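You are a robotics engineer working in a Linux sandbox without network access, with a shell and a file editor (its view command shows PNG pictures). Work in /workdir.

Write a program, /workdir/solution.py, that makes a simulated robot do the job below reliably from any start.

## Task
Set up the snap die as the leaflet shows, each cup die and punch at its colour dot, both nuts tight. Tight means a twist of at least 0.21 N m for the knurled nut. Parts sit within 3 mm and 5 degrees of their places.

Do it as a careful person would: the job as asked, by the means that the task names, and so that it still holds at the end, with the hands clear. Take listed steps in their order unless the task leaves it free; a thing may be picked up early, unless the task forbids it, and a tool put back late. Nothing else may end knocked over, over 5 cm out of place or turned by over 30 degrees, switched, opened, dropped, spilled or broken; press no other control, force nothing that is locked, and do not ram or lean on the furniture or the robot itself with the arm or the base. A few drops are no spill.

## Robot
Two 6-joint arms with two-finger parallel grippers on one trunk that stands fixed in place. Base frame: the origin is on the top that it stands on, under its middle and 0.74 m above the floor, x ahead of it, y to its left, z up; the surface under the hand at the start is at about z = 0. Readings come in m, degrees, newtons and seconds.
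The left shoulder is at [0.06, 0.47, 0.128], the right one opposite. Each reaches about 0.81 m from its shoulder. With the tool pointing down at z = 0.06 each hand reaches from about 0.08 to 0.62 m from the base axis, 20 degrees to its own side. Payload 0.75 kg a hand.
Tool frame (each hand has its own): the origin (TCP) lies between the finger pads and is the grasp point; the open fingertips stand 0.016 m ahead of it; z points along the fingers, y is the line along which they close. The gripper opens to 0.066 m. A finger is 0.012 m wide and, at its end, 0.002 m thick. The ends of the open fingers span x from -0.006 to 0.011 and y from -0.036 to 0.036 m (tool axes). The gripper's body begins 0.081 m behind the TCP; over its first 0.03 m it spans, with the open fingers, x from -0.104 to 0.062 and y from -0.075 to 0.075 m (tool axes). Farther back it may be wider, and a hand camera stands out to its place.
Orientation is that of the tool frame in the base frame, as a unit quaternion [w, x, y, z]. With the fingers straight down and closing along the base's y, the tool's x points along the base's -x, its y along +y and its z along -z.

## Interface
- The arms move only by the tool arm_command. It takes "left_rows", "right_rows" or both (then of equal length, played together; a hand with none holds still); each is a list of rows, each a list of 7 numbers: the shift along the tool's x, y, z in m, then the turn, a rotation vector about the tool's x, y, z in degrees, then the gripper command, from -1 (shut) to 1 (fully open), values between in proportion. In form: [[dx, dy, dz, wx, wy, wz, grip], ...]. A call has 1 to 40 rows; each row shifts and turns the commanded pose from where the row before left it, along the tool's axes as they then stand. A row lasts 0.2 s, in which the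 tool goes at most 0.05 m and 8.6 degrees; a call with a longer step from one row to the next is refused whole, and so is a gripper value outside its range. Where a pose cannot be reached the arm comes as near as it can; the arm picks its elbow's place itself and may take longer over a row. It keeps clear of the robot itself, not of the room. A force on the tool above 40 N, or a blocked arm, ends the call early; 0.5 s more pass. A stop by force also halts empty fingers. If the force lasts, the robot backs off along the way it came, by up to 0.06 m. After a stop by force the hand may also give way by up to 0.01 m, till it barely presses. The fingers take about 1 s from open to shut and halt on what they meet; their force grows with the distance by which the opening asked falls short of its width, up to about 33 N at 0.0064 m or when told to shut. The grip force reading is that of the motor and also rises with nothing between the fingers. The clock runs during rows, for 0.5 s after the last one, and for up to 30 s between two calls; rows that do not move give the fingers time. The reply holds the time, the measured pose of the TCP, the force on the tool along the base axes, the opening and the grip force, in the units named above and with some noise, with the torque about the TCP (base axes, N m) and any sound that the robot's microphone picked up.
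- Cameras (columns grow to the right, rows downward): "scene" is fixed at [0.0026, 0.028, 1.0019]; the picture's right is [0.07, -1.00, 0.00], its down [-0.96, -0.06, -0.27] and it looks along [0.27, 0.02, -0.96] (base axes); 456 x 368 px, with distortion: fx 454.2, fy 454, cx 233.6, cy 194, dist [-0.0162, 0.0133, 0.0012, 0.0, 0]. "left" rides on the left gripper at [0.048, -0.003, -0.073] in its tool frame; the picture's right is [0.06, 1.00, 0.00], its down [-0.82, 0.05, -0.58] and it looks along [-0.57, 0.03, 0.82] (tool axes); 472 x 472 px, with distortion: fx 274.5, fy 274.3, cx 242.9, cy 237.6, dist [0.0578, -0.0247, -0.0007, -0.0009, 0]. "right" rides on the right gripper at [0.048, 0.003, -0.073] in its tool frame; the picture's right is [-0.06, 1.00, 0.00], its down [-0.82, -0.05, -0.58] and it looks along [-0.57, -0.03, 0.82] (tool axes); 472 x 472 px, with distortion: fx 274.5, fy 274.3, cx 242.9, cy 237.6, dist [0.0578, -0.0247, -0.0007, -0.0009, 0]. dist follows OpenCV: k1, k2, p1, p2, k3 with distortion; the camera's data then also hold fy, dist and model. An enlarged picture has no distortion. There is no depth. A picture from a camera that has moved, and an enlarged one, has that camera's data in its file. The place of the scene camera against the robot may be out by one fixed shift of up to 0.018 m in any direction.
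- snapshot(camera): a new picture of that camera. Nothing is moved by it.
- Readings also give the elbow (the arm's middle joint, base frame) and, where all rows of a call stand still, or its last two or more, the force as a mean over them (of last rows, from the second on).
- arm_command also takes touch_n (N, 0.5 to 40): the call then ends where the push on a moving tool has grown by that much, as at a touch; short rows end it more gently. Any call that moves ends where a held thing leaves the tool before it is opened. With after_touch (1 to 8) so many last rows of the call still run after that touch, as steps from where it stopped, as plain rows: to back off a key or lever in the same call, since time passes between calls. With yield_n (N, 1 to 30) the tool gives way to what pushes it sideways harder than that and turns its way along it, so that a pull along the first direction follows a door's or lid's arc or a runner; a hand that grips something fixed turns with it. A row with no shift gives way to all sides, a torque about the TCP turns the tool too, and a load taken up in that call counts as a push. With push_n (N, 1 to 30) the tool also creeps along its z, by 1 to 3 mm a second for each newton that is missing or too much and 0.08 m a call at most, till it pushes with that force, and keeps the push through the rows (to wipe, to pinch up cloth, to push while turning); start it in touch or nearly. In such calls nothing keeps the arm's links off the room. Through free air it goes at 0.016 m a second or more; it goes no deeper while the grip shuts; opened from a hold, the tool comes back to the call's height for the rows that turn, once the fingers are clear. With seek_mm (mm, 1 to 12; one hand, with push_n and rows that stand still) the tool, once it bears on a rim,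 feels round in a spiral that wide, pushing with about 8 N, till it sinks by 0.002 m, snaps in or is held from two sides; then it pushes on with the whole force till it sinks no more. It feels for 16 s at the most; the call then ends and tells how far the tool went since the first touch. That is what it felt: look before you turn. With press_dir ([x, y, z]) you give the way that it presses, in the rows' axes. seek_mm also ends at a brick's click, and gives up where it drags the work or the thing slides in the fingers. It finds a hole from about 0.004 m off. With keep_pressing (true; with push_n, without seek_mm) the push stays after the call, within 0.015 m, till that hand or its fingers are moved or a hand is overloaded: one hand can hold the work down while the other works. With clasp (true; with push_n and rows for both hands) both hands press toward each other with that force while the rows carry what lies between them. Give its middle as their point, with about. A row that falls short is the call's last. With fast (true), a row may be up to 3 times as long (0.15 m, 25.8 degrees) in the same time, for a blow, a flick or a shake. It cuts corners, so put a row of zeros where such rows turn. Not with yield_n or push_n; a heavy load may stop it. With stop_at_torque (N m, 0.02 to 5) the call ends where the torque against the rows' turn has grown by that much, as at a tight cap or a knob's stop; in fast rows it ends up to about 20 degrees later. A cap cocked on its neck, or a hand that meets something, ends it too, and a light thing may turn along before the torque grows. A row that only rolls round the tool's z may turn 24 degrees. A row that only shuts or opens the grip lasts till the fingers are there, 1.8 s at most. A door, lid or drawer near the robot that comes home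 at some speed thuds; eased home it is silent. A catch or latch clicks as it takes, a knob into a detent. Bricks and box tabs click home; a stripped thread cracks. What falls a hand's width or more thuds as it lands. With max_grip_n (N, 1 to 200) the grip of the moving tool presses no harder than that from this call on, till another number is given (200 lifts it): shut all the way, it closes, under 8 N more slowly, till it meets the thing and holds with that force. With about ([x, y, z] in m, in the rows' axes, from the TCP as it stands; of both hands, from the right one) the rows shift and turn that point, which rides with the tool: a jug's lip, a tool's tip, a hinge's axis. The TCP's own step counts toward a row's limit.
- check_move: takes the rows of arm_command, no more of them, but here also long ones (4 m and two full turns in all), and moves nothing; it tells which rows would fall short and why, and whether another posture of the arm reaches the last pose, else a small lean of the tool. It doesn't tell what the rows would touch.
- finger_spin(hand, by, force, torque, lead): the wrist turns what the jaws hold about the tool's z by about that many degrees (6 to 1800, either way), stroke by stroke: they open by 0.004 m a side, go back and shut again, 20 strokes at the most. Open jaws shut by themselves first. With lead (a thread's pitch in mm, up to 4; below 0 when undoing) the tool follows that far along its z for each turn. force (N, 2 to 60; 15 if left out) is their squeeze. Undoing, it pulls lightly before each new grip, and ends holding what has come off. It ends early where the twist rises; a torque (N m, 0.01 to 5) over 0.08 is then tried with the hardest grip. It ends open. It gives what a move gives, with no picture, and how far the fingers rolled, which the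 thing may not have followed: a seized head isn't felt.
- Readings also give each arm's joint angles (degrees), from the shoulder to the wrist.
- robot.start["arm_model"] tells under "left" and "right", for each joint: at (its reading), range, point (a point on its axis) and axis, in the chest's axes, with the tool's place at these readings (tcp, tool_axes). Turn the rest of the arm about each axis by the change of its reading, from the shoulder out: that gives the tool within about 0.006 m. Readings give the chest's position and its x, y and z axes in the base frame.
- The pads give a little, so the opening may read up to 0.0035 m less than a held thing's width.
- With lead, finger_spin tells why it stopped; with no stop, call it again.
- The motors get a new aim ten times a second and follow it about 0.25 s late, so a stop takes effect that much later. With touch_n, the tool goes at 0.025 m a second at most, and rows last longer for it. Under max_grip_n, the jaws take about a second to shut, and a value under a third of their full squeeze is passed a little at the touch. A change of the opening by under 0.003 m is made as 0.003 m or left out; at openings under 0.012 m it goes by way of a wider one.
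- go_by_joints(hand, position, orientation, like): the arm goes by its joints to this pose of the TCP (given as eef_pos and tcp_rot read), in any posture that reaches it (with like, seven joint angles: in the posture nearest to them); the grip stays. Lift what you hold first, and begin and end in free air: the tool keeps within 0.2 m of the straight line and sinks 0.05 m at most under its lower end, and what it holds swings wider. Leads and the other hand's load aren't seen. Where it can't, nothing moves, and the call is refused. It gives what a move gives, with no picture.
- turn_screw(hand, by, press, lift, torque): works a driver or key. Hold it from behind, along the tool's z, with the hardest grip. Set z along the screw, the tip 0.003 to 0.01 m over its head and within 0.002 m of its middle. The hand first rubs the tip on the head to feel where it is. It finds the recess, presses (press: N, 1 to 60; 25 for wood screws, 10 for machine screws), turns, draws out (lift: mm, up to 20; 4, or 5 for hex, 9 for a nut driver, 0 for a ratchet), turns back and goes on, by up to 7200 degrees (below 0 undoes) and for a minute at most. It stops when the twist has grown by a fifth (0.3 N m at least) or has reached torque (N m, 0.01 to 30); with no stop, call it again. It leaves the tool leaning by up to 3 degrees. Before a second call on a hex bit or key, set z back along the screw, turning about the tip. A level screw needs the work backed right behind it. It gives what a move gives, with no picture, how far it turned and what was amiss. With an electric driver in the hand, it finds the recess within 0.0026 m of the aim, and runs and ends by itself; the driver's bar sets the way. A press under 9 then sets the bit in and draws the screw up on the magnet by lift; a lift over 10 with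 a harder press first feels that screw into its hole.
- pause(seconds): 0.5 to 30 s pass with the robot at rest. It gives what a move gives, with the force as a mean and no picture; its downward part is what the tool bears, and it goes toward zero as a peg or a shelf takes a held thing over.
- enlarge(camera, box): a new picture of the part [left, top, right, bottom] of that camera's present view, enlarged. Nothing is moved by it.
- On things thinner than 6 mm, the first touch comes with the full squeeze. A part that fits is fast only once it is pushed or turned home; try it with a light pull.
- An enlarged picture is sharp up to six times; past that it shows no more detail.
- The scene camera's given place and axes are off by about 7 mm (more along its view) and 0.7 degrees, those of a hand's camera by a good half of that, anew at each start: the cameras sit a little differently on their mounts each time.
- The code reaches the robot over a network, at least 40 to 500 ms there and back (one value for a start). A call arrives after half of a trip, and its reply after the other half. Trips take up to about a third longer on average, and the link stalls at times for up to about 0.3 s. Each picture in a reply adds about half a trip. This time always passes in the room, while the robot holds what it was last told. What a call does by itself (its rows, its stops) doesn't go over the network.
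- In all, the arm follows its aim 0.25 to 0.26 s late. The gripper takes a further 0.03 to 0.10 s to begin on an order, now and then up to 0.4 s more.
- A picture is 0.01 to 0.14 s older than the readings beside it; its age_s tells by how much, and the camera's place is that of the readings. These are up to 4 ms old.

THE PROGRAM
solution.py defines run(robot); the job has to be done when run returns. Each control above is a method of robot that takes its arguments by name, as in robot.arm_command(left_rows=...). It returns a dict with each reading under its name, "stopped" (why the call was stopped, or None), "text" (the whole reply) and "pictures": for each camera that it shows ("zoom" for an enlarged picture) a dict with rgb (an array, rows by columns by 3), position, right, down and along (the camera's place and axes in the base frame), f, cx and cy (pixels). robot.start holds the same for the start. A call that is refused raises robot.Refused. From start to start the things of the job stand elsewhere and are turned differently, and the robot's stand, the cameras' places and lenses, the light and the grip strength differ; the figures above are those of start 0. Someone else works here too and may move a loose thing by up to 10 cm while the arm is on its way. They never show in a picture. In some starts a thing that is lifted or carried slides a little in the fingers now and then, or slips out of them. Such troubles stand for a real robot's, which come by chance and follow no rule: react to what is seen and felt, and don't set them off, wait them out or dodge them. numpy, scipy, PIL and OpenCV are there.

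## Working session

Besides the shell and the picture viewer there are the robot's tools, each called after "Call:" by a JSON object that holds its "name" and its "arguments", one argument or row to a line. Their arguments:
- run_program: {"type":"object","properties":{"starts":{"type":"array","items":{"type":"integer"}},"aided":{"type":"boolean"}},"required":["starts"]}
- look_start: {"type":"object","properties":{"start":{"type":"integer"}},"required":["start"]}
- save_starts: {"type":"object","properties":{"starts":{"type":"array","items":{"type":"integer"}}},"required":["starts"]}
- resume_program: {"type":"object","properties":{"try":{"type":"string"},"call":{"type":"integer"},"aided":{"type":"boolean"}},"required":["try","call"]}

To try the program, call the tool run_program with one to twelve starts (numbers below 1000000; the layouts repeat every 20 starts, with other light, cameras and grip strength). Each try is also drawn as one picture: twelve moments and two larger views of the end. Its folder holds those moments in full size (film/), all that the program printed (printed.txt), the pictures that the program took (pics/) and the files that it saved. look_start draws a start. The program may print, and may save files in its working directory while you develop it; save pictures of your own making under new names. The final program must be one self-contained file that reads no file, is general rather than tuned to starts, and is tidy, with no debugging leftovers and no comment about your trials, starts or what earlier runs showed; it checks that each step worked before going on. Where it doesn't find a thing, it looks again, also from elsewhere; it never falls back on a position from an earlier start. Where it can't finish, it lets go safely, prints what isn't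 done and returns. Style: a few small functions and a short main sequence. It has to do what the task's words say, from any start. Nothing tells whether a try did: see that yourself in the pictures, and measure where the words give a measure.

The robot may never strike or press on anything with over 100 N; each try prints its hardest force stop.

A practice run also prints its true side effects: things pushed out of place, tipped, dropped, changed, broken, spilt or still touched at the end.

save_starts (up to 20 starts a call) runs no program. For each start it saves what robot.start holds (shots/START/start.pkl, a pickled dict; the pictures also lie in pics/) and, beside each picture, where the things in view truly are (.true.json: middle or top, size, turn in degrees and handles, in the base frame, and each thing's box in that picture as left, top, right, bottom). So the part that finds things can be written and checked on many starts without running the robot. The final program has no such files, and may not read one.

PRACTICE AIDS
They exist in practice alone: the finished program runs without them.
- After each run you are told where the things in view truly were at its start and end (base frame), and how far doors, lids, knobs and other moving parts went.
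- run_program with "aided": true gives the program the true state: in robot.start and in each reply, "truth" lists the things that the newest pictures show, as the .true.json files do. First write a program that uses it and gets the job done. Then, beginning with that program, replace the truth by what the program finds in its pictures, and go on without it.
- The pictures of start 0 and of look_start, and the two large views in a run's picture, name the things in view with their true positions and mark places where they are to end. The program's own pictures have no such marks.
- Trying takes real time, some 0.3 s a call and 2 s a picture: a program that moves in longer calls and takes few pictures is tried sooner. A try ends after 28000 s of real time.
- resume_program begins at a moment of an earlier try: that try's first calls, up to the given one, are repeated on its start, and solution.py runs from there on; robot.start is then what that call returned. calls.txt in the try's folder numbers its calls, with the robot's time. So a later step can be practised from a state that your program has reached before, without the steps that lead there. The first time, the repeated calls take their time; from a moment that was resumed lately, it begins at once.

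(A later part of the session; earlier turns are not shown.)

```bash
cd /workdir && cat src/f_plan.py src/g_bench.py
```

```text
# ---------------------------------------------------------------- choosing grips

PICK_SPARE, RELEASE_SPARE, LEAST_SPARE = 14, 10, 7
Hold = namedtuple("Hold", "cost tool pose jaws")
Move = namedtuple("Move", "cost arm pick place to_seat")


def grips_on(part):
    """Tool poses in the part's frame, each under a name; grips of one name sit alike in the hand."""
    pinch, pitches = shift(x=-3, z=-12), np.arange(-180, 180, 7.5)
    if part.body.round:
        sides = [(0, turn(z=spin)) for spin in range(0, 360, 10)]
    else:
        rolls = {"edge guide": (0, 90), "punch plate": (0, 15, -15)}[part.kind]
        sides = [((roll, spin), turn(y=roll) @ turn(z=spin)) for roll in rolls for spin in (90, -90)]
    return ([(name, pitch) for name, _ in sides for pitch in pitches],
            np.array([shift(z=part.grip_level) @ side @ turn(y=180 - pitch) @ pinch
                      for _, side in sides for pitch in pitches]))


def holds_at(arm, part, pose, things, rise, spares):
    """The best hold under each grip's name for this arm on the part at pose. The hand has to reach it and the
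    rise above it, and to be clear of the things on its way down, with the jaws wider than the part by a spare."""
    names, grips = grips_on(part)
    facing, options, holds = arm.reading[:3, 1], [], {}
    for name, tool in zip(names, pose @ grips):
        if tool[2, 2] < (-.62 if tool[2, 3] < 50 else -.35) and abs(tool[2, 1]) < .45:
            tool = shift(z=min(3, 5 * abs(tool[2, 0]))) @ tool
            cost = max(arm.strain(tool), arm.strain(shift(z=rise) @ tool))
            cost += 5 * (1 + tool[2, 2]) + 4 * tool[2, 1] ** 2 + 3 * max(0, tool[2, 0]) + .05 * (1 - tool[:3, 1] @ facing)
            cost += 1.5 * sum(norm(gap(tool, bad)) < 25 for bad in part.bad_holds)
            options += [(cost + 2 * rank, name, tool, spare) for rank, spare in enumerate(spares)]
    hands = {spare: hand_points(part.width + spare) for spare in spares}
    for cost, name, tool, spare in sorted(options, key=lambda option: option[0]):
        if cost < (holds[name].cost if name in holds else np.inf):
            points, room = hands[spare]
            cloud = apply(tool, points) + np.outer((0, 14, 30, 55, 85), (0, 0, 1))[:, None]
            if (cloud[0, :, 2] - room - floor_under(cloud[0])).min() > 0:
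                clear = (distances(things, cloud) - room).min()
                cost += 3 * ramp(clear, 7, -3) ** 2 + 3 * (clear < 0)
                if clear > -3 and cost < (holds[name].cost if name in holds else np.inf):
                    holds[name] = Hold(cost, tool, pose, part.width + spare)
    return holds


def best_holds(tables):
    """Joins tables of holds, keeping the best under each name."""
    return dict(sorted((entry for table in tables for entry in table.items()), key=lambda entry: -entry[1].cost))


def seat_holds(arm, part, seat, things):
    ways = [np.eye(4)] if part.body.round else [np.eye(4), turn(z=180)]
    if part.kind in ("spring", "edge guide"):
        ways += [part.tilted(way, y=180) for way in ways]
    rise = part.entry_level - part.seat_level + 15
    released = shift(z=5 if part.release_level > part.seat_level else 3) @ seat
    holds = best_holds(holds_at(arm, part, released @ way, things, rise, [RELEASE_SPARE]) for way in ways)

    def clumsiness(tool):
        """A hand that leans far, or an elbow that is nearly straight, can't be steered finely."""
        return 4 * ramp(180 - slant(tool), 25, 45) + 5 * ramp(arm.angles_for(shift(z=rise) @ tool)[2], 48, 40)

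    return {(side, pitch): hold._replace(cost=hold.cost + clumsiness(hold.tool))
            for (side, pitch), hold in holds.items() if not (part.kind == "punch plate" and side[0])}


def resting_places(part, things):
    """Free places on the board to put the part down on, in each of the ways that could help."""
    headings = [turn(z=yaw) for yaw in range(0, 360, 45)]
    if part.body.round:
        lying = [heading @ turn(y=83 if part.kind == "punch" else 90) for heading in headings]
        attitudes = [np.eye(4)] + (lying if slant(part.pose) > 45 else [])
    elif 45 < slant(part.pose) < 135:
        attitudes = [yaw @ way for yaw in headings for way in (turn(x=90), turn(x=-90), turn(y=90), turn(y=-90), np.eye(4))]
    else:
        upper = turn(y=180 * (slant(part.pose) > 90))
        attitudes = [yaw @ turn(y=roll) @ upper for yaw in headings
                     for roll in (0, 15, -15)[:3 if abs(part.pose[2, 0]) > .14 else 1]]
    for attitude, side in product(attitudes, (-120, 0, 120)):
        poses = [shift(x, y, BOARD_TOP - part.bottom(attitude)) @ shift(*-part.middle(attitude)[:2])
                 @ attitude for x in (-100, -80, -60, 75) for y in range(side - 45, side + 46, 15)]
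        clear = distances(things, np.array([apply(pose, part.points) for pose in poses])).min(1)
        merit = np.minimum(clear, 38) - [abs(pose[1, 3] - side) * .1 + abs(pose[0, 3] + 85) * .03 for pose in poses]
        if clear[merit.argmax()] > 14:
            yield poses[merit.argmax()]


def cheapest(starts, ends, extra, to_seat):
    """The cheapest move of one arm with one grip from a table of holds to another."""
    return min((Move(hold.cost + ends[arm][name].cost + extra, arm, hold, ends[arm][name], to_seat)
                for arm in starts for name, hold in starts[arm].items() if name in ends[arm]),
               key=lambda move: move.cost, default=Move(np.inf, None, None, None, False))


def plan(arms, part, seat, things):
    """The next move toward the seat: straight there, or by way of a place where the part can be taken anew."""
    def holds(pose, *spares):
        return {arm: holds_at(arm, part, pose, things, 35, (PICK_SPARE, *spares)) for arm in arms}

    here, seats = holds(part.pose, LEAST_SPARE), {arm: seat_holds(arm, part, seat, things) for arm in arms}
    moves = [cheapest(here, seats, 0, True)]
    if moves[0].cost > 2.5:
        stops = [holds(pose) for pose in resting_places(part, things)]
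        onward = [cheapest(stop, seats, 0, True).cost for stop in stops]
        onward = [min([cost] + [cheapest(stop, other, 2.5 + rest, False).cost for other, rest in zip(stops, onward)])
                  for stop, cost in zip(stops, onward)]
        moves += [cheapest(here, stop, 2.5 + rest, False) for stop, rest in zip(stops, onward)]
    return min(moves, key=lambda move: move.cost)


def way_out(part, things):
    """The level shift that gives the part more room and brings it nearer to where the hands work well."""
    points = apply(part.pose, part.points)
    things = things + [([BOARD], np.eye(4))] * int(part.bottom(part.pose) < BOARD_TOP / 2)

    def merit(way):
        room = [distances(things, points + share * way).min() for share in (0, .3, .6, 1)]
        end = part.middle() + way
        return min(room[-1], 25) + 3 * min(0, min(room) - min(room[0], 4)) - .1 * norm((end[0] + 60, abs(end[1]) - 130))

    return max((apply(turn(z=heading), (30, 0, 0)) for heading in range(0, 360, 15)), key=merit)


def press_on(arms, part, way, things):
    """An arm and its pose with the shut fingertips on top of the part, from which it can drag it that way."""
    points, room = hand_points(0)
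    heights = apply(part.pose, part.points)
    top = np.r_[part.middle()[:2], heights[norm((heights - part.middle())[:, :2], axis=1) < 22, 2].max()]
    options = []
    for arm, heading, lean in product(arms, range(0, 360, 20), (0, 20, -20, 35)):
        path = [hand_pose(top + step, heading, lean) @ shift(*-FINGERTIPS) for step in (0 * way, way / 2, way, (0, 0, 40))]
        if max(map(arm.strain, path)) < np.inf:
            clear = (distances(things, np.array([apply(pose, points) for pose in path])) - room).min()
            options += [(max(map(arm.strain, path)) + abs(lean) / 30 + 3 * ramp(clear, 6, -1), arm, path[0])] * int(clear > -1)
    return min(options, key=lambda option: option[0], default=(0, None, None))[1:]


# ---------------------------------------------------------------- looking at the bench

# Places (x, y, z, heading, lean) of the left hand; the right hand takes their mirror images.
PARKING = (-90, 370, 200, -30, 0)
BOLSTER_LOOKS = [(-45, 130, 200, -55, 0), (50, 90, 160, -130, 0), (-10, 70, 150, -80, 10), (10, 70, 150, -10, -10)]
SURVEY_LOOKS = [(-140, 100, 210, 0, -15), (-140, 220, 170, -100, -15), (60, 300, 170, -60, -15),
                (-40, 260, 170, 0, -10), (-100, 300, 170, 20, -15), (-40, 320, 170, -130, 0)]
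FURTHER_LOOKS = [(-150, 300, 190, 0, 0), (-170, 330, 170, -100, 0), (80, 220, 170, -150, 0), (60, 140, 170, -20, 0),
                 (-120, 120, 170, -140, 0), (-190, 200, 190, -40, 0)]
DIE_LOOK = (-125, 70, 165, -15, 0)
COLOURS = ("red", "yellow", "green")


class Bench:
    """What is known of the scene: the die as far as it is built, its pose, the loose parts and the arms."""

    def __init__(self, robot):
        self.arms = [Arm(robot, side) for side in ("left", "right")]
        self.base, self.parked, self.dots, self.fitted, self.mistakes = np.eye(4), set(), {}, {}, []
        self.loose = ([Part("punch plate", "dark"), Part("edge guide", "yellow")]
                      + [Part("spring", "blue") for _ in POST_YS] + [Part("punch", colour) for colour in COLOURS]
                      + [Part("nut", "yellow") for _ in POST_YS] + [Part("cup die", colour) for colour in COLOURS])

    @property
    def die(self):
        return BOLSTER + [solid.shifted(seat) for part, seat in self.fitted.items() for solid in part.solids]

    def loose_things(self, but=None):
        return [(part.solids, part.pose) for part in self.loose if part is not but and part.pose is not None]

    def things(self, but=None):
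        return SURROUNDINGS + [(HOLDERS, np.eye(4)), (self.die, self.base)] + self.loose_things(but)

    def has_room(self, part, pose):
        """Whether no other part is known to be where this one would be."""
        others = self.loose_things(part) + [(other.solids, self.base @ shift(*seat)) for other, seat in self.fitted.items()]
        return distances(others, part.middle(pose)[None])[0] > 3

    def trust(self, part, pose):
        """Less than 1 where a closer look has shown before that such a part is not there."""
        return .6 ** sum(name == part.name and norm(place - part.middle(pose)) < 15 for name, place in self.mistakes)

    def covered(self, view, but=None):
        for solids, pose in self.things(but):
            view.cover(solids, pose)
        return view

    def clearance(self, poses, jaws):
        points, room = hand_points(jaws)
        return (distances(self.things(), np.array([apply(pose, points) for pose in poses])) - room).min()

    def go(self, arm, goal, jaws):
        """Moves the empty hand: straight if that is short and clear, else over everything."""
        self.make_way_for(arm)
        path = between(arm.pose(), goal, 10, 5)
        if len(path) < 12 and self.clearance(path, max(jaws, arm.jaws)) > 2 and max(map(arm.strain, path)) < np.inf:
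            arm.jaws = jaws
            arm.approach(goal)
        else:
            arm.travel(goal, jaws)

    def visit(self, arm, goal):
        """Goes to a pose high above everything; tells whether the hand got there."""
        for _ in range(2):
            try:
                arm.travel(goal, FULL_OPENING)
                return True
            except Trouble as trouble:
                print(f"{arm.side} arm: {trouble}")
        return False

    def park(self, arm):
        if arm not in self.parked and self.visit(arm, mirrored(arm, PARKING)):
            self.parked.add(arm)

    def make_way_for(self, arm):
        self.park(self.arms[arm.side == "left"])
        self.parked.discard(arm)

    def picture_from(self, arm, goal):
        self.make_way_for(arm)
        self.visit(arm, goal)
        return arm.picture()

    def learn_from(self, arm, picture, search=False):
        """Improves the arm's calibration if the picture shows enough of the die."""
        view = arm.view_of(picture)
        fits = [fit_edges([view], self.die, np.eye(4), np.repeat((5, 1.5), 3))] + ([search_bolster(view)] if search else [])
        fit = max(fits, key=lambda fit: fit.merit)
        note("learn", arm.side, fit.share, fit.merit, amounts_of(fit.pose), quiet=True)  #D
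        if fit.share > .45 and fit.merit > 40:
            arm.calibration.learn(picture["reading"], inv(fit.pose) @ view.camera @ inv(arm.mount), fit.information)

    def calibrate(self, arm):
        """Looks at the bolster from several sides; returns the pictures."""
        pictures = []
        for spot in BOLSTER_LOOKS + FURTHER_LOOKS[3:]:
            if len(arm.calibration.sightings) < len(BOLSTER_LOOKS):
                pictures.append(self.picture_from(arm, mirrored(arm, spot)))
                self.learn_from(arm, pictures[-1], search=True)
        if len(arm.calibration.sightings) < 3:
            raise Trouble("the bolster was not found")
        arm.mount = fit_fingers(pictures, arm.mount, arm.opening)
        arm.calibration.sightings.clear()
        for picture in pictures:
            self.learn_from(arm, picture, search=True)
        grey = np.array(list(product((10, 15, 35), (-60, -20, 0, 20, 60), [BOLSTER_TOP])), float)
        shades = np.vstack([sample(view.rgb, view.pixels(grey)[None])[0][view.shows(grey)]
                            for view in map(arm.view_of, pictures)])
        arm.white = np.median(shades / shades.mean(1, keepdims=True), 0)
        return pictures

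    def take_bearings(self, arm, view):
        """Refits the die's pose, for it is loose and may creep; tells whether the view shows enough of it."""
        for solids, pose in self.loose_things() + ([(arm.held.solids, arm.pose() @ arm.grasp)] if arm.held else []):
            view.cover(solids, pose)
        starts = [np.eye(4), shift(x=3), shift(x=-3), shift(y=3), shift(y=-3), turn(z=3), turn(z=-3)]
        level = shift(z=-self.base[2, 3]) @ self.base
        fit = max((fit_edges([view], self.die, level @ start, (2, 2, 1, .05, .05, 1)) for start in starts),
                  key=lambda fit: fit.merit - 2 * norm(amounts_of(inv(self.base) @ fit.pose)))
        note("die", fit.share, fit.merit, amounts_of(fit.pose)); shot(view, self.die, fit.pose, "die")  #D
        if fit.share > .4 and fit.merit > 15:
            self.base = shift(*fit.pose[:3, 3]) @ turn(z=amounts_of(fit.pose)[5])
        return fit.share > .4 and fit.merit > 15

    def read_dots(self, views):
        """Gives each colour the hole whose dot shows it."""
        votes = {colour: sum(view.paint_at(colour, view.pixels(DOTS)[None])[0] * view.shows(DOTS)
                             for view in views) for colour in COLOURS}
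        order = max(permutations(range(3)), key=lambda order: sum(votes[c][i] for c, i in zip(COLOURS, order)))
        self.dots = {colour: DIE_YS[index] for colour, index in zip(COLOURS, order)}

    def find(self, views, least_overlap=.33):
        """Gives poses to the missing parts that the views show, the surest first."""
        missing = [part for part in self.loose if part.pose is None]
        views = [self.covered(view) for view in views]
        kinds = {part.name: part for part in missing}
        found = [(score * self.trust(part, pose), pose, name)
                 for name, part in kinds.items() for score, _, pose in sightings(views, part)]
        for score, pose, name in sorted(found, key=lambda entry: -entry[0]):
            part = next((part for part in missing if part.name == name and part.pose is None), None)
            if part and score > .33 and self.has_room(part, pose) and overlap_in(views, part, pose) > least_overlap:
                part.pose = pose
                for view in views:
                    view.cover(part.solids, pose, 2, 30)
                note("find", name, score, truth_error(self, part, pose), quiet=True)  #D

    def survey(self):
        """Calibrates both arms, reads the colour dots and finds the parts."""
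        pictures = []
        for arm in self.arms:
            taken = self.calibrate(arm)
            for spot in SURVEY_LOOKS:
                taken.append(self.picture_from(arm, mirrored(arm, spot)))
                self.learn_from(arm, taken[-1])
            pictures += [(arm, picture) for picture in taken]
        views = [arm.view_of(picture) for arm, picture in pictures]
        self.read_dots(views)
        self.find(views)

    def check_die(self):
        """Looks at the die with both hands; a small part that has left its place counts as loose again."""
        views = []
        for arm in sorted(self.arms, key=lambda arm: arm in self.parked):
            views.append(arm.view_of(self.picture_from(arm, mirrored(arm, DIE_LOOK))))
            self.take_bearings(arm, copy.deepcopy(views[-1]))
        for part, seat in list(self.fitted.items()):
            del self.fitted[part]
            pose = self.base @ shift(*seat)
            matches = [match_paint(self.covered(copy.deepcopy(view)), part, pose, 3) for view in views]
            note("check", part.name, *[np.array([m.overlap, m.shown]) * 100 for m in matches], truth_error(self, part, pose))  #D
            overlap = max((match.overlap for match in matches if match.shown > .35), default=1)
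            if overlap < .3 and part.kind not in ("punch plate", "nut"):
                part.pose = pose
                self.loose.append(part)
            else:
                self.fitted[part] = seat

    def search(self, part):
        """Looks for a part that is not where it was: around its last place, then all over."""
        arms = sorted(self.arms, key=lambda arm: -arm.sign * part.last_place[1])
        near = [shift(*part.last_place[:2], 170) @ turn(z=heading) @ shift(x=-back) @ hand_pose((0, 0, 0), 0, -10)
                for heading, back in product((0, -70, 70, 140, -140), (10, 60))]
        rounds = [(arm, sorted((pose for pose in near if arm.strain(pose) < 1.5 and self.clearance([pose], FULL_OPENING) > 8),
                               key=arm.strain)[:6:2]) for arm in arms]
        rounds += [(arm, [mirrored(arm, spot) for spot in spots]) for arm, spots in
                   product(arms, (SURVEY_LOOKS + BOLSTER_LOOKS[:2], FURTHER_LOOKS + BOLSTER_LOOKS[2:]))]
        for least_overlap, (arm, poses) in product((.33, .1), rounds):
            if part.pose is None:
                self.find([arm.view_of(self.picture_from(arm, pose)) for pose in poses], least_overlap)
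        if part.pose is None:
            raise Trouble(f"the {part.name} was not found")


def mirrored(arm, spot):
    x, y, z, heading, lean = spot
    return hand_pose((x, y * arm.sign, z), heading * arm.sign, lean)
```

```bash
cd /workdir && cat src/h_job.py; cat mktr.py
```

```text
# ---------------------------------------------------------------- handling a part

# How far back, up and round from a hold the hand goes for a close look.
CLOSE_LOOKS = [(35, 45, 0), (35, 55, 50), (35, 55, -50), (35, 90, 0), (0, 45, 0), (0, 90, 40)]
NUT_GRIP_HEIGHT = 22
# Twists as the wrist reads them, with about 0.05 N m of its own friction: what will do, and what is aimed at.
TIGHT_ENOUGH, FULLY_TIGHT = .29, .36


def close_views(bench, arm, tool, jaws):
    """Views from behind and above the hold at tool, one after the other; steep ones first, if the arm can."""
    lean = -np.degrees(np.arcsin(tool[2, 0]))
    for base, (back, up, swing) in product([tool @ turn(y=lean - 15)] * int(lean > 20) + [tool], CLOSE_LOOKS):
        pose = moved(base, np.r_[back * base[:2, 0], up, 0, 0, 0])
        pose = shift(*tool[:3, 3]) @ turn(z=swing) @ shift(*-tool[:3, 3]) @ pose
        if arm.strain(pose) < np.inf and bench.clearance([shift(z=z) @ pose for z in (0, 25, 50)], jaws) > 6:
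            bench.go(arm, pose, jaws)
            yield arm.view_of(arm.picture())


def inspect(bench, arm, part, tool):
    """Takes a close look at the part; if it isn't there, sees whether it lies nearby."""
    views = []
    for view in close_views(bench, arm, tool, FULL_OPENING):
        views.append(bench.covered(view, part))
        kept = track(view, part, 10)
        others = [other for other in sightings([view], part, part.middle(), 45) if bench.has_room(part, other.pose)]
        found = max([kept._replace(score=kept.score + .06)] + others, key=lambda sighting: sighting.score)
        note("inspect", found.score, kept.score, truth_error(bench, part, settled(view, part, found.pose))); shot(view, part, found.pose, "inspect")  #D
        if found.score > .55:
            part.pose = settled(view, part, found.pose)
            return
        if len(views) == 3 or len(views) == 2 and found.score < .25:
            break
    bench.mistakes.append((part.name, part.middle()))
    part.pose = None
    bench.find(views)
    raise Trouble("it is not where it was")


def pick_up(bench, arm, part, hold):
    part.bad_holds.append(hold.tool)
    bench.go(arm, shift(z=24) @ hold.tool, hold.jaws)
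    view = bench.covered(arm.view_of(arm.picture()), part)
    found = track(view, part, 6)
    note("track", found.score, truth_error(bench, part, settled(view, part, found.pose))); shot(view, part, found.pose, "track")  #D
    if found.score > .45:
        part.pose = settled(view, part, found.pose)
    elif found.score < .2:
        raise Trouble("it is not under the hand")
    change = shift(*part.middle() - part.middle(hold.pose)) if part.body.round else part.pose @ inv(hold.pose)
    tool, pose = change @ hold.tool, change @ hold.pose
    arm.reach(shift(z=14) @ tool, (3, 0, 12), 1.2)
    arm.line(shift(z=1) @ tool, 6, touch_n=12)
    note("grasp", gap(arm.pose(), tool))  #D
    if gap(arm.pose(), tool)[2] < -2:
        arm.sink(.5 - gap(arm.pose(), tool)[2], 10, 3)
        note("grasp", gap(arm.pose(), tool))  #D
    if gap(arm.pose(), tool)[2] < -3.5:
        raise Trouble("the fingers met something")
    grasp = inv(arm.pose()) @ pose
    centred = (inv(tool) @ pose @ shift(z=part.grip_level))[:3, :3], apply(grasp, (0, 0, part.grip_level)) * (1, 0, 1)
    arm.set_jaws(0)
    if not arm.fits_jaws(part):
        arm.set_jaws(hold.jaws)
        raise Trouble("the grip missed")
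    arm.held, part.pose, part.source, part.bad_holds, part.doubts = part, None, pose, [], 0
    arm.grasp = arm.first_grasp = pose_of(*centred) @ shift(z=-part.grip_level)
    arm.line(shift(z=30) @ arm.pose(), 10)
    note("lifted", arm.opening, amounts_of(arm.grasp)[:3])  #D
    arm.check_grip()


def measure_grasp(arm, view):
    """Sees how the held part sits between the fingers: as it was taken, slid down, or swung."""
    part, tool = arm.held, arm.pose()
    taken = tool @ arm.first_grasp
    pinch = pose_of(hand_pose((0, 0, 0), np.degrees(np.arctan2(-tool[0, 1], tool[1, 1])))[:3, :3],
                    apply(taken, (0, 0, part.grip_level)))
    was_down = -pinch[:3, :3].T @ taken[:3, :3] @ part.source[2, :3]
    slips = [(0, 0, slide, 0, 0, 0) for slide in range(-6, 17, 3)]
    slips += [(*slide * was_down, 0, 0, 0) for slide in range(-9, 22, 3) if was_down[2] < .9]
    slips += [(0, 0, slide, 0, swing, 0) for swing, slide in product((-24, -16, -8, 8, 16, 24), (-5, 0, 5))
              if part.body.round or abs(swing) < 10]
    doubt, fits = np.array((1, .3, 1.2, .5, 1.2, .5) if part.body.round else (1.5, .3, 2, part.width / 15, 3, .7)), []
    for slip in slips:
        start, swung = pinch @ motion(slip) @ inv(pinch) @ taken, slip[4] != 0
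        fit = fit_edges([view], part.solids, start, doubt * np.where(swung, (2, 1, 1, 1, 3, 1), 1), (5, 3, 2, 2), pinch)
        overlap = match_paint(view, part, fit.pose, 0).overlap if part.body.round else 1
        fits.append(fit._replace(merit=fit.merit * overlap ** 2 * (.8 if swung else .9 if any(slip) else 1)))
    fit = max(fits, key=lambda fit: fit.merit)
    note("inhand", fit.share, fit.merit, amounts_of(inv(pinch) @ fit.pose @ inv(taken) @ pinch)); shot(view, part, fit.pose, "inhand")  #D
    keep_case(arm, view)  #D
    if fit.share > .3:
        arm.grasp = inv(tool) @ fit.pose


def held_at(arm, attitude, place):
    """The tool's pose that has the held part at this place, in this attitude."""
    return pose_of(attitude[:3, :3], place) @ inv(arm.grasp)


def foot_level(arm):
    return arm.held.bottom(arm.pose() @ arm.grasp)


def line_up(bench, arm, attitude, place):
    """Brings the held part over a place on the die, by sight."""
    def goal(up=0, back=0):
        return bench.base @ held_at(arm, attitude, place + (-back, 0, up))

    if arm.held.kind == "punch plate":
        arm.travel(goal(20, 55))
        bench.take_bearings(arm, arm.view_of(arm.picture()))
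    arm.travel(goal(12))
    for _ in range(4):
        view = arm.view_of(arm.picture())
        measure_grasp(arm, view)
        bench.take_bearings(arm, view)
        error = gap(arm.pose() @ arm.grasp, goal() @ arm.grasp)
        note("lineup", error, truth_held(bench, arm))  #D
        if norm(error * (1, 1, .25, .5, .5, .7)) < 1.1:
            break
        if error[2] > 4 or norm(error[3:]) > 4:
            arm.approach(goal(10))
        arm.reach(goal(), arm.grasp[:3, 3])
        arm.check_grip()


def lower(arm, level, force):
    """Moves straight down till the held part's foot is at the level or touches something."""
    arm.sink(foot_level(arm) - level, force)
    note("lower", arm.reply["stopped"] is not None, (arm.pose() @ arm.grasp)[:3, 3], np.array(arm.reply[arm.side + "_wrist_force"]))  #D
    arm.check_grip()


def let_go(arm):
    part = arm.held
    part.pose, arm.held = arm.pose() @ arm.grasp, None
    arm.set_jaws(part.width + RELEASE_SPARE)
    arm.line(shift(z=30) @ arm.pose(), 15)


def insert(bench, arm, attitude, seat):
    """Lowers the held part onto its seat; tells whether it went on. Where it meets a rim it looks and tries again,
    later a little to one side."""
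    part = arm.held
    for x, y in [(0, 0)] * 3 + [(1, 0), (-1, 0), (0, 1), (0, -1), (1.3, 1.3), (-1.3, -1.3), (-1.3, 1.3), (1.3, -1.3)]:
        line_up(bench, arm, attitude, np.array([seat[0] + x, seat[1] + y, part.entry_level + 5]))
        lower(arm, bench.base[2, 3] + part.release_level, 8)
        if part.caught_level - 2 < foot_level(arm) < part.entry_level - 4:
            lower(arm, bench.base[2, 3] + part.release_level, 10)
        if foot_level(arm) <= part.caught_level:
            return True
    return False


def set_down(arm, goal):
    arm.travel(shift(z=25) @ goal @ inv(arm.grasp))
    measure_grasp(arm, arm.view_of(arm.picture()))
    arm.reach(shift(z=7) @ goal @ inv(arm.grasp), within=1)
    lower(arm, arm.held.bottom(goal) - 4, 6)
    let_go(arm)


def drag_free(bench, part):
    """Drags a part that the fingers can't get round to a better place."""
    way = way_out(part, bench.things(part))
    arm, tool = press_on(bench.arms, part, way, bench.things(part))
    note("drag", way, arm and arm.side, arm and tool[:3, 3], arm and tool[2, :3])  #D
    if arm:
        bench.go(arm, shift(z=15) @ tool, 0)
        arm.reach(shift(z=8) @ tool, FINGERTIPS, 1.2)
        arm.sink(16, 6)
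        arm.follow(arm.leg(arm.angles, arm.angles_for(shift(z=-6) @ arm.pose())),
                   arm.leg(*(arm.angles_for(shift(*step - (0, 0, 6)) @ arm.pose()) for step in (0 * way, way)), 5), touch_n=25)
        note("dragged", gap(tool, arm.pose()), np.array(arm.reply[arm.side + "_wrist_force"]), truth_error(bench, part, shift(*way) @ part.pose))  #D
        arm.line(shift(z=30) @ arm.pose(), 15)
        part.pose = shift(*way) @ part.pose


def sits_at(part, pose, place, across, up):
    """Whether the part at pose is that near to its place, either way round, and no higher than by up."""
    ends = np.outer((1, -1), (0, 0, 6) if part.body.round else (0, .7 * part.body.half[1], 0)) + part.body.middle
    seen, meant = apply(pose, ends), apply(place, ends)
    errors = [seen - meant] + [seen - meant[::-1]] * (part.kind not in ("cup die", "punch", "nut"))
    return any(norm(error[:, :2], axis=1).max() < across and -up - 3 < error[:, 2].min() <= error[:, 2].max() < up
               for error in errors)


def is_seated(bench, arm, part, seat):
    """Looks whether the part sits at its seat, all the way down. If not, its pose is what was seen of it."""
    above = pose_of(arm.pose()[:3, :3], apply(bench.base, seat + (0, 0, part.grip_level + 12)))
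    # A spring's coils make its height hard to see, and polished brass may be lost in the glare.
    leeway, votes = (8 if part.kind == "spring" else 3) + part.doubts, .5 * (part.kind == "nut")
    part.pose = None
    for view in islice(close_views(bench, arm, above, arm.jaws), 4):
        bench.take_bearings(arm, copy.deepcopy(view))
        bench.covered(view, part)
        place = bench.base @ shift(*seat)
        fit = max((fit_edges([view], part.solids, shift(z=up) @ place, (.4, .4, 3, .7, .7, .7)) for up in (0, 4, 8, 14)),
                  key=lambda fit: fit.merit - .2 * norm(fit.pose[:3, 3] - place[:3, 3]))
        found = rate([view], part, fit)
        note("seated", fit.share, found.score, gap(place, fit.pose), truth_error(bench, part, place)); shot(view, part, fit.pose, "seated")  #D
        if found.score + fit.share > .8:
            part.pose, votes = fit.pose, votes + (1 if sits_at(part, fit.pose, place, 2.5, leeway) else -1)
        elif part.kind == "cup die":
            found = cocked(view, part, place @ shift(z=part.entry_level - part.seat_level))
            if found.score > .6 and slant(found.pose) > 10:
                part.pose, votes = found.pose, votes - 1
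        if not -1.5 < votes < 1:
            break
    part.doubts += votes <= 0
    return votes > 0


def grip_nut(arm, nut, over, wrist, aside=0):
    """Turns the open hand to this wrist angle and takes a fresh grip on the nut. The jaws centre the hand on it,
    which corrects over, the pose above its post."""
    arm.set_jaws(nut.width + PICK_SPARE)
    arm.roll(wrist - arm.angles[5])
    goal = over @ turn(z=arm.angles[5] - arm.angles_for(over)[5]) @ shift(x=-aside)
    arm.reach(goal, within=1.1, in_height=2)
    arm.relax()
    arm.set_jaws(0)
    note("  grip", gap(arm.pose(), goal)[:3], arm.opening, arm.reply[arm.side + "_gripper_force"], arm.twist, nut_truth(arm))  #D
    if not arm.fits_jaws(nut):
        raise Trouble("the grip missed it on its post")
    over[:2, 3] += .6 * goal[:2, 1] * apply(inv(goal), arm.pose()[:3, 3])[1]


def runs_freely(arm, nut, over):
    """Gives the nut one long stroke; tells whether it went all the way without the twist rising."""
    grip_nut(arm, nut, over, -150)
    free = arm.roll(300, stop_at_torque=.12)
    note("stroke", arm.angles[5] + 150, free, gap(arm.pose(), over)[:3], arm.opening, arm.twist, nut_truth(arm))  #D
    return free


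def twist_nut(arm, nut, over, wrist):
    """Twists the nut a few degrees at a time; returns the highest twist."""
    grip_nut(arm, nut, over, wrist, aside=2)
    twists = [0]
    while len(twists) < 14 and max(twists) < FULLY_TIGHT and not TIGHT_ENOUGH < max(twists) > twists[-1] + .06:
        arm.roll(3)
        twists.append(arm.twist)
    note("twist", np.array(twists) * 100, gap(arm.pose(), over)[:3], nut_truth(arm))  #D
    return max(twists)


def tighten(bench, nut, seat):
    """Runs the nut down and twists it till it is fully tight, or tight enough in two grips; returns the arm."""
    def pose_for(arm):
        pose = bench.base @ hand_pose(np.add(seat, (0, 0, NUT_GRIP_HEIGHT)), 0)
        return pose @ turn(z=-arm.angles_for(pose)[5])

    arm = min(bench.arms, key=lambda arm: arm.strain(pose_for(arm)))
    bench.go(arm, shift(z=25) @ pose_for(arm), nut.width + PICK_SPARE)
    bench.take_bearings(arm, arm.view_of(arm.picture()))
    over, proofs = pose_for(arm), 0
    arm.reach(over, within=1.1, in_height=2)
    try:
        for count in range(18):
            if proofs or not runs_freely(arm, nut, over):
                twist = twist_nut(arm, nut, over, (-60, 20)[count % 2])
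                proofs += (twist > TIGHT_ENOUGH) + (twist >= FULLY_TIGHT)
            if proofs >= 2:
                return arm
        raise Trouble("it did not get tight")
    finally:
        arm.set_jaws(nut.width + PICK_SPARE)
        arm.line(shift(z=30) @ arm.pose(), 15)


def carry(bench, part, seat):
    """Takes the part one move nearer to its seat; returns the arm that has put it on, if one has."""
    move = plan(bench.arms, part, bench.base @ shift(*seat), bench.things(part))
    if not move.arm:
        drag_free(bench, part)
        raise Trouble("the fingers could not get at it")
    arm = move.arm
    note("move", arm.side, move.to_seat, move.cost, move.pick.tool[:3, 3], move.pick.tool[2, :3], move.place.tool[:3, 3], move.place.tool[2, :3])  #D
    goal = pose_of((move.place.tool @ inv(move.pick.tool) @ move.pick.pose)[:3, :3], move.place.pose[:3, 3])
    pick_up(bench, arm, part, move.pick)
    if not move.to_seat:
        return set_down(arm, goal)
    if not insert(bench, arm, inv(bench.base) @ goal, seat):
        raise Trouble("it did not go in")
    let_go(arm)
    return arm


def attempt(bench, part, seat):
    """Looks at the part and does the next thing that it needs; tells whether it sits right now."""
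    move = plan(bench.arms, part, bench.base @ shift(*seat), bench.things(part))
    arm = move.arm or bench.arms[int(part.middle()[1] < 0)]
    inspect(bench, arm, part, move.pick.tool if move.arm else hand_pose(part.middle() + (0, 0, 20), -60 * arm.sign))
    if not sits_at(part, part.pose, bench.base @ shift(*seat), 3.5, 12 if part.kind == "nut" else 2.5):
        arm = carry(bench, part, seat)
    if arm and part.kind == "nut":
        arm = tighten(bench, part, seat)
    if arm and not is_seated(bench, arm, part, seat):
        raise Trouble("it does not sit right")
    return arm is not None


def free_hands(bench):
    """After a trouble: puts what a hand still holds back where it came from, and notes where a part was lost."""
    for arm, tries in product(bench.arms, range(4)):
        if arm.held and not arm.fits_jaws(arm.held):
            arm.held.last_place, arm.held = arm.pose()[:3, 3], None
        elif arm.held and tries < 3:
            with suppress(Trouble):
                set_down(arm, arm.held.source)
        elif arm.held:
            arm.sink(foot_level(arm), 12)
            let_go(arm)


def install(bench, part, x, y):
    seat = np.array([x, y, part.seat_level], float)
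    for _ in range(12):
        if part.pose is None:
            bench.search(part)
        try:
            part.last_place = part.middle()
            note("==", part.name, part.last_place)  #D
            if attempt(bench, part, seat):
                bench.loose.remove(part)
                bench.fitted[part] = seat
                return
        except Trouble as trouble:
            print(f"{part.name}: {trouble}")
            note("TROUBLE", trouble)  #D
            free_hands(bench)
    raise Trouble(f"the {part.name} could not be put in its place")


def stages(bench):
    """The leaflet's steps in their order, each a part with its place: those under the plate, then the rest."""
    def parts(kind):
        return sorted((part for part in bench.loose if part.kind == kind),
                      key=lambda part: 0 if part.pose is None else -part.pose[1, 3])

    return ([(part, DIE_X, bench.dots[part.colour]) for part in parts("cup die")]
            + [(parts("edge guide")[0], PIN_X, 0)]
            + [(part, DIE_X, y) for part, y in zip(parts("spring"), POST_YS)],
            [(parts("punch plate")[0], DIE_X, 0)]
            + [(part, DIE_X, bench.dots[part.colour]) for part in parts("punch")]
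            + [(part, DIE_X, y) for part, y in zip(parts("nut"), POST_YS)])


def build(bench, steps):
    """Installs the parts in order, looks the die over and puts back what has come out."""
    for _ in range(3):
        for part, x, y in steps:
            if part.kind == DEV.get("stop"): raise Trouble("dev stop")  #D
            if part.kind not in DEV.get("only", part.kind): bench.fitted.setdefault(part, np.array([0, 0, -500.])); continue  #D
            if part not in bench.fitted:
                install(bench, part, x, y)
        bench.check_die()
        if all(part in bench.fitted for part, _, _ in steps):
            return
    raise Trouble("a part does not stay in its place")


def run(robot):
    try: return run_(watch(robot))  #D
    except Exception: note("CRASH", traceback.format_exc()); print("CRASH", traceback.format_exc()[-300:]); return  #D
    finally: finish()  #D
def run_(robot):  #D
    bench = Bench(robot)
    DEV["bench"] = bench  #D
    try:
        bench.survey()
        for steps in stages(bench):
            build(bench, steps)
    except Trouble as trouble:
        print(f"Stopped: {trouble}.")
    for arm in bench.arms:
        bench.park(arm)
    print(f"Not in place: {', '.join(part.name for part in bench.loose)}." if bench.loose else "The snap die is set up.")
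# mktr.py src run... : dataset of all track calls
import rp,sys,numpy as np,glob,os,pickle,zlib
HOOK='''
CASES=[]
_vo=Arm.view_of
def vo(s,p):
    v=_vo(s,p); v.pic={k:x for k,x in p.items() if k!='rgb'}; v.side=s.side; return v
Arm.view_of=vo
_track=track
import zlib
def track(view,part,slack):
    b=DEV['bench']
    CASES.append(dict(call=len(DEV['calls']),side=view.side,pic=view.pic,camera=view.camera,white=view.white,depth=zlib.compress(np.float16(view.free_depth).tobytes()),
      kind=part.kind,colour=part.colour,pose=part.pose,slack=slack,truth=DEV['truth'],B=DEV['B'],base=b.base,others=[(p.kind,p.colour,p.pose) for p in b.loose if p is not part and p.pose is not None],fitted=[(p.kind,p.colour,s) for p,s in b.fitted.items()]))
    return _track(view,part,slack)
'''
def source(extra=''):
    G={}
    s=''.join(open(f).read() for f in sorted(glob.glob('/workdir/%s/*.py'%sys.argv[1])))+open('/workdir/dev.py').read()+HOOK
    exec(compile(s,'x','exec'),G); return G
rp.source=source
for r in sys.argv[2:]:
    G=rp.load(r,9999); pickle.dump(G['CASES'],open('data/tr_'+r[5:]+'.pkl','wb')); print(r,len(G['CASES']),len(G['DEV']['calls']),len(G['calls']),flush=True)
```

```bash
cd /workdir; cat o1 o2; ls data; cat rp.py; cat dev.py; cat build.py
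```

```text
012_start1.pkl
012_start13.pkl
012_start17.pkl
012_start19.pkl
012_start3.pkl
012_start7.pkl
src012
# import rp; rp.load(run, ncalls) -> replays and exposes everything in rp.G
import sys,glob,pickle,os,cv2
def source(extra=''):
    G={}
    s=''.join(open(f).read() for f in sorted(glob.glob('/workdir/src/*.py')))+open('/workdir/dev.py').read()+extra
    open('/workdir/v/replay_src.py','w').write(s); exec(compile(s,'/workdir/v/replay_src.py','exec'),G); return G
class End(BaseException): pass
RUN=['']
def image(x): return cv2.imread(RUN[0]+'/'+x) if isinstance(x,str) else cv2.imdecode(x,1)
def decode(r): return dict(r,pictures={c:dict(p,rgb=image(p['rgb'])) for c,p in r['pictures'].items()})
def load(run,N,quiet=True):
    RUN[0]=run; G=source(); st,calls=pickle.load(open(run+'/calls.pkl','rb'))
    os.system('rm -rf /workdir/v/r; mkdir -p /workdir/v/r'); G['DEV']['replay']='/workdir/v/r/'
    G['NOTES']=[]
    if quiet: G['note']=lambda *a,**k:G['NOTES'].append(a)
    class R:
        Refused=type('Refused',(Exception,),{}); start=st; i=0
        def __getattr__(s,name):
            def call(**k):
                if s.i>=min(N,len(calls)): raise End()
                n,_,r=calls[s.i]
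                if n!=name: print('diverged at',s.i,n,name); raise End()
                s.i+=1; return decode(r)
            return call
    try: G['run'](R())
    except End: pass
    G['calls']=calls; G['bench']=G['DEV']['bench']; return G

# ---- development helpers
import pickle, time, traceback
np.set_printoptions(precision=1, suppress=True, linewidth=200)
DEV = dict(calls=[], t=0, truth=None, shots=0, log=[])
def note(*a, quiet=False):
    f = lambda x: '%.2f' % x if isinstance(x, (float, np.floating)) else '[' + ' '.join('%.1f' % v for v in x) + ']' if isinstance(x, np.ndarray) else str(x)
    line = '%d/%.0f ' % (len(DEV['calls']), DEV['t']) + ' '.join(map(f, a))
    if DEV.get('replay'): print(line)
    else: open('log.txt', 'a').write(line + '\n')
def other_text(r):
    return ' / '.join(l for l in r['text'].split('\n') if not l.startswith(('left_', 'right_', 'time_s', 'chest', 'left joints', 'right joints', 'stops so far')))
class Watch:
    def __init__(s, robot): s.robot = robot; s.start = robot.start; s.Refused = robot.Refused; DEV['start'] = robot.start; s.keep(robot.start)
    def keep(s, r):
        DEV['t'] = r.get('time_s', DEV['t'])
        T = r.get('truth'); T = (T['things'] if isinstance(T, dict) else T) or []
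        if T:
            DEV['truth'] = T
            if 'B' in DEV: watch_die(T)
            for t in T:
                if t['name'] == 'die bolster' and 'B' not in DEV: DEV['B'] = np.array(t['centre']) * [1000, 1000, 0]
    def __getattr__(s, name):
        def call(**k):
            r = getattr(s.robot, name)(**k); s.keep(r)
            c = dict(r); c['pictures'] = {n: dict(p, rgb=store(p['rgb'], n)) for n, p in r.get('pictures', {}).items()}
            c['text'] = other_text(r); DEV['calls'].append((name, k, c))
            if name == 'arm_command' and (other_text(r) or r['stopped']) and 'touch_n' not in k and 'stop_at_torque' not in k: note('  >>', r['stopped'], other_text(r)[:300])
            if len(DEV['calls']) % 100 == 0: finish()
            return r
        return call
def watch(robot): return Watch(robot)
def finish():
    if not DEV.get('replay'): pickle.dump((DEV['start'], DEV['calls']), open('calls.pkl', 'wb')); pickle.dump(DEV.get('cases', []), open('cases.pkl', 'wb'))
NM = {'cup die': 'cup die', 'punch': 'snap punch', 'nut': 'knurled nut', 'spring': 'die spring', 'edge guide': 'edge guide', 'punch plate': 'punch plate'}
HT = {'cup die': 25, 'punch': 50, 'spring': 45, 'nut': 14, 'edge guide': 14, 'punch plate': 16}
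def truth_error(bench, part, pose):
    c = apply(pose, (0, 0, HT[part.kind] / 2)); T = [t for t in DEV['truth'] or [] if t['name'] == NM[part.kind]]
    if not T or 'B' not in DEV: return 'at(%.0f %.0f %.0f) t%.0f' % (*c, slant(pose))
    t = min(T, key=lambda t: norm(np.array(t['centre']) * 1000 - DEV['B'] - c))
    return 'E(%.1f %.1f %.1f) t%.0f:%d' % (*(c - np.array(t['centre']) * 1000 + DEV['B']), slant(pose), t['tilt'])
def truth_held(bench, arm): return truth_error(bench, arm.held, arm.pose() @ arm.grasp)
def shot(view, part, pose, tag):
    solids = getattr(part, 'solids', part); n = len(DEV['calls'])
    if not len(visible_edges(view, solids, pose)[0]): im = cv2.resize(np.uint8(view.rgb[::-1, ::-1, ::-1]), (400, 400))
    else: im = overlay(view, [(solids, pose)], 3, pad=25, size=400)
    cv2.putText(im, f'{n} {tag}', (3, 16), 0, .6, (0, 0, 255), 2)
    cv2.imwrite(DEV.get('replay', '') + f's{n:04d}_{tag}.jpg', im)
def overlay(view,items,scale=3,box=None,pad=12,size=None):
    im=cv2.resize(np.uint8(view.rgb[...,::-1]),None,fx=scale,fy=scale,interpolation=cv2.INTER_CUBIC); U=[]
    for k,(solids,pose) in enumerate(items):
        P,_=visible_edges(view,solids,pose)
        if not len(P): continue
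        u=view.pixels(apply(pose,P)); U.append(u)
        for p in u: cv2.circle(im,tuple(np.int32(((p+.5)*scale-.5)*16)),14,[(255,0,255),(255,255,0),(0,0,255)][k%3],-1,cv2.LINE_AA,4)
    if box is None and U:
        U=np.vstack(U); c=(U.min(0)+U.max(0))/2; r=(U.max(0)-U.min(0)).max()/2+pad; box=[*(c-r),*(c+r)]
    if box is not None:
        x0,y0,x1,y1=np.int32(np.array(box)*scale); b=400*scale
        im=cv2.copyMakeBorder(im,b,b,b,b,cv2.BORDER_CONSTANT)[y0+b:y1+b,x0+b:x1+b]
    im=im[::-1,::-1].copy()
    return cv2.resize(im,(size,size),interpolation=cv2.INTER_AREA) if size else im
def watch_die(T):
    b = DEV.get('bench')
    for t in T:
        c = np.array(t['centre']) * 1000 - DEV['B']
        if t['name'] == 'cup die' and b and sum(p.kind == 'cup die' for p in b.fitted) == 3 and (abs(c[2] - 33) > 1.6 or t['tilt'] > 4):
            now = np.r_[c, t['tilt']]
            if abs(now - DEV.get('cup', 0)).max() > 5: DEV['cup'] = now; note('!! cup', now)
        if t['name'] == 'die bolster':
            now = np.r_[c[:2], (t['yaw'] + 180) % 180 - 90]
            if abs(now - DEV.get('bolster', np.zeros(3))).max() > 1.5: DEV['bolster'] = now; note('!! bolster', now)
def nut_truth(arm):
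    N = [t for t in DEV['truth'] or [] if t['name'] == 'knurled nut']
    if not N: return ''
    t = min(N, key=lambda t: norm(np.array(t['centre']) * 1000 - DEV['B'] - arm.pose()[:3, 3]))
    DEV['yaw'] = t['yaw']
    return 'nut y%d z%.0f' % (t['yaw'], t['centre'][2] * 1000)
def keep_case(arm, view):
    if DEV.get('replay') or not DEV['truth']: return
    T = [t for t in DEV['truth'] if t['name'] == NM[arm.held.kind]]
    DEV.setdefault('cases', []).append(dict(call=len(DEV['calls']), kind=arm.held.kind, colour=arm.held.colour, tool=arm.pose(), first=arm.first_grasp, opening=arm.opening, side=arm.side, camera=view.camera, white=view.white, truth=T, B=DEV['B']))
def store(rgb, cam):
    if DEV.get('replay'): return None
    import os; os.makedirs('own', exist_ok=True)
    f = os.path.abspath('own/%04d_%s.png' % (len(DEV['calls']) + 1, cam)); cv2.imwrite(f, rgb, [cv2.IMWRITE_PNG_COMPRESSION, 1]); return 'own/' + os.path.basename(f)
# build.py dev|final [python lines for dev]
import sys,glob,re
s=''.join(open(f).read() for f in sorted(glob.glob('/workdir/src/*.py')))
if sys.argv[1]=='final': s=''.join(l for l in s.splitlines(True) if not l.rstrip().endswith('#D'))
else: s+=open('/workdir/dev.py').read()+'\n'.join(sys.argv[2:])+'\n'
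open('/workdir/solution.py','w').write(s); compile(s,'solution.py','exec')
```

```bash
cd /workdir; for r in 028_start102 028_start103 028_start120; do echo $r; grep -E "twist|stroke|!!" runs/$r/log.txt | cut -c1-170 | tail -16; done; cat o1 o2
```

```text
028_start102
468/1050 !! cup [-6.0 34.0 38.0 18.0]
468/1050 !! cup [-115.0 -21.0 19.0 90.0]
469/1052 !! cup [-6.0 34.0 38.0 18.0]
469/1052 !! cup [-115.0 -21.0 19.0 90.0]
470/1052 !! cup [-6.0 34.0 38.0 18.0]
470/1052 !! cup [-115.0 -21.0 19.0 90.0]
471/1059 !! cup [-6.0 34.0 38.0 18.0]
471/1059 !! cup [-115.0 -21.0 19.0 90.0]
472/1059 !! cup [-6.0 34.0 38.0 18.0]
472/1059 !! cup [-115.0 -21.0 19.0 90.0]
473/1064 !! cup [-6.0 34.0 38.0 18.0]
473/1064 !! cup [-115.0 -21.0 19.0 90.0]
474/1069 !! cup [-6.0 34.0 38.0 18.0]
474/1069 !! cup [-115.0 -21.0 19.0 90.0]
475/1069 !! cup [-6.0 34.0 38.0 18.0]
475/1069 !! cup [-115.0 -21.0 19.0 90.0]
028_start103
312/756 stroke 299.99 True [-0.4 0.1 -2.4] 27.80 0.05 nut y-8 z102
318/769 stroke 299.44 True [-0.0 -0.2 -0.5] 27.80 0.04 nut y52 z101
323/779 stroke 299.96 True [-0.5 0.1 -1.6] 26.60 0.05 nut y113 z100
329/791 stroke 299.46 True [-0.2 -0.3 -0.3] 27.50 0.03 nut y175 z99
335/802 stroke 83.35 False [0.5 -0.2 -1.4] 26.60 -0.02 nut y113 z99
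351/822 twist [0.0 10.0 7.0 11.0 16.0 22.0 27.0 30.0 29.0 20.0] [0.6 1.9 1.2] nut y95 z99
361/834 twist [0.0 13.0 -1.0 7.0 26.0 37.0] [-1.3 0.3 -1.9] nut y93 z99
393/898 stroke 301.27 True [0.2 -0.6 0.7] 26.60 0.04 nut y116 z106
398/909 stroke 300.30 True [0.4 -0.2 0.6] 27.50 0.02 nut y178 z105
403/920 stroke 301.29 True [0.6 -0.6 0.4] 27.20 0.02 nut y-125 z104
409/932 stroke 301.71 True [0.6 -0.2 0.5] 26.60 0.00 nut y-63 z103
414/942 stroke 299.83 True [0.5 -0.1 0.5] 27.80 0.03 nut y-1 z101
420/955 stroke 301.47 True [0.7 0.1 1.8] 27.80 0.00 nut y59 z100
426/967 stroke 301.01 True [0.6 0.3 1.3] 26.60 -0.01 nut y119 z99
431/976 stroke 146.23 False [1.3 0.4 0.6] 26.90 -0.39 nut y-19 z99
445/994 twist [0.0 22.0 18.0 10.0 9.0 6.0 28.0 44.0] [-1.8 -0.6 -0.1] nut y-19 z99
028_start120
357/949 stroke 299.90 True [0.1 -0.3 0.9] 27.70 0.04 nut y136 z104
362/961 stroke 300.17 True [-0.2 -0.2 0.5] 27.00 0.03 nut y-165 z103
367/972 stroke 300.05 True [-1.0 0.0 0.2] 27.00 0.04 nut y-98 z102
372/983 stroke 300.13 True [-0.5 -0.3 0.2] 27.70 0.01 nut y-36 z100
378/997 stroke 299.45 True [0.0 -0.2 0.9] 27.70 0.02 nut y23 z99
383/1007 stroke 146.18 False [1.0 -1.6 -0.5] 27.00 -0.30 nut y-124 z99
397/1030 twist [0.0 24.0 20.0 16.0 11.0 6.0 20.0 45.0] [0.1 1.1 0.5] nut y-124 z99
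431/1112 stroke 300.48 True [-0.4 -0.4 0.7] 26.60 0.00 nut y-19 z105
437/1127 stroke 300.46 True [-0.3 0.3 1.3] 27.70 0.07 nut y42 z104
442/1139 stroke 300.62 True [-0.2 -0.4 -0.8] 27.70 0.07 nut y102 z103
449/1157 stroke 300.52 True [-0.4 -0.7 0.7] 26.60 0.04 nut y162 z102
454/1169 stroke 300.10 True [-0.3 -1.9 -0.9] 27.00 0.07 nut y-130 z101
460/1184 stroke 301.15 True [0.0 -0.5 1.0] 27.70 0.02 nut y-68 z100
465/1196 stroke 300.38 True [0.1 -1.8 -2.2] 27.00 0.00 nut y-10 z99
471/1209 stroke 100.11 False [-0.0 1.4 -1.6] 27.00 -0.42 nut y-110 z99
483/1231 twist [0.0 1.0 14.0 32.0 51.0] [-0.9 -0.9 0.5] nut y-109 z99
```

```bash
cd /workdir && cat t41.py; cat jolt.py
```

```text
import sys,glob,pickle,numpy as np,re,collections
def T(r):
    t=r.get('truth'); return (t['things'] if isinstance(t,dict) else t) or []
N=collections.Counter(); J=collections.defaultdict(list)
for d in sorted(glob.glob('runs/02[2-8]_*')):
    try: start,calls=pickle.load(open(d+'/calls.pkl','rb'))
    except Exception: continue
    if not T(start): continue
    log=[(int(l.split('/')[0]),l.strip()) for l in open(d+'/log.txt') if re.match(r'\d+/',l) and ' == nut' in l]
    if not log: continue
    last={}
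    for i,(n,k,r) in enumerate(calls):
        if i<log[0][0] or n!='arm_command': continue
        ch=[]
        for t in T(r):
            if t['name'] in('cup die','snap punch') and abs(t['centre'][0]-.307)<.004:
                key=(t['name'],round(t['centre'][1]*1000/17))
                if key in last: ch.append(abs((t['yaw']-last[key]+180)%360-180))
                last[key]=t['yaw']
        s='left' if 'left_rows' in k else 'right'; R=np.array(k[s+'_rows'])
        kind='twist' if len(R)==1 and R[0,5]==3 else 'stroke' if 'stop_at_torque' in k else 'shut' if len(R)==1 and not R[0,:6].any() and R[0,6]==-1 else 'open' if len(R)==1 and not R[0,:6].any() else 'other'
        N[kind]+=1
        if ch and max(ch)>=2: J[kind].append((d[5:],i+1,int(max(ch)),r[s+'_grip_width'],r[s+'_ft_torque'][2]))
for k in N: print(k,N[k],len(J[k]),J[k][:25])
# jolt.py pattern : calls at which seated cups or punches turn or shift
import sys,glob,pickle,numpy as np,re
def T(r):
    t=r.get('truth'); return (t['things'] if isinstance(t,dict) else t) or []
for d in sorted(glob.glob(sys.argv[1])):
    try: start,calls=pickle.load(open(d+'/calls.pkl','rb'))
    except Exception: continue
    if not T(start): continue
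    log=[(int(l.split('/')[0]),l.strip()) for l in open(d+'/log.txt') if re.match(r'\d+/',l)]
    B=[np.array(t['centre'])*[1000,1000,0] for t in T(start) if t['name']=='die bolster'][0]
    last={}; out=[]
    for i,(n,k,r) in enumerate(calls):
        ch=[]
        for t in T(r):
            c=np.array(t['centre'])*1000-B
            if t['name']=='cup die' and abs(c[0]+8)<8 and abs(c[1])<45 and c[2]<41:
                key=int(round(c[1]/34)); now=np.r_[c,t['yaw'],t['tilt']]
                if key in last and last[key][1]==i-1 and last[key][0][2]<34:
                    dy=(now[3]-last[key][0][3]+180)%360-180
                    if abs(dy)>3 or now[4]>3: ch.append('%d:%d/t%d'%(key,dy,now[4]))
                last[key]=(now,i)
        if ch:
            stage=[l for c,l in log if c<=i and ' == ' in l][-1].split('== ')[1].split(' [')[0]
            s='left' if 'left_rows' in k else 'right'; R=np.array(k.get(s+'_rows',[[0]*7]))
            out.append('  %d %s %s rows%d roll%.0f grip%.1f %s'%(i+1,stage,ch,len(R),R[:,5].sum(),R[0,6],[a for a in k if 'rows' not in a]))
    print(d); print('\n'.join(out[:12])) if out else 0
```

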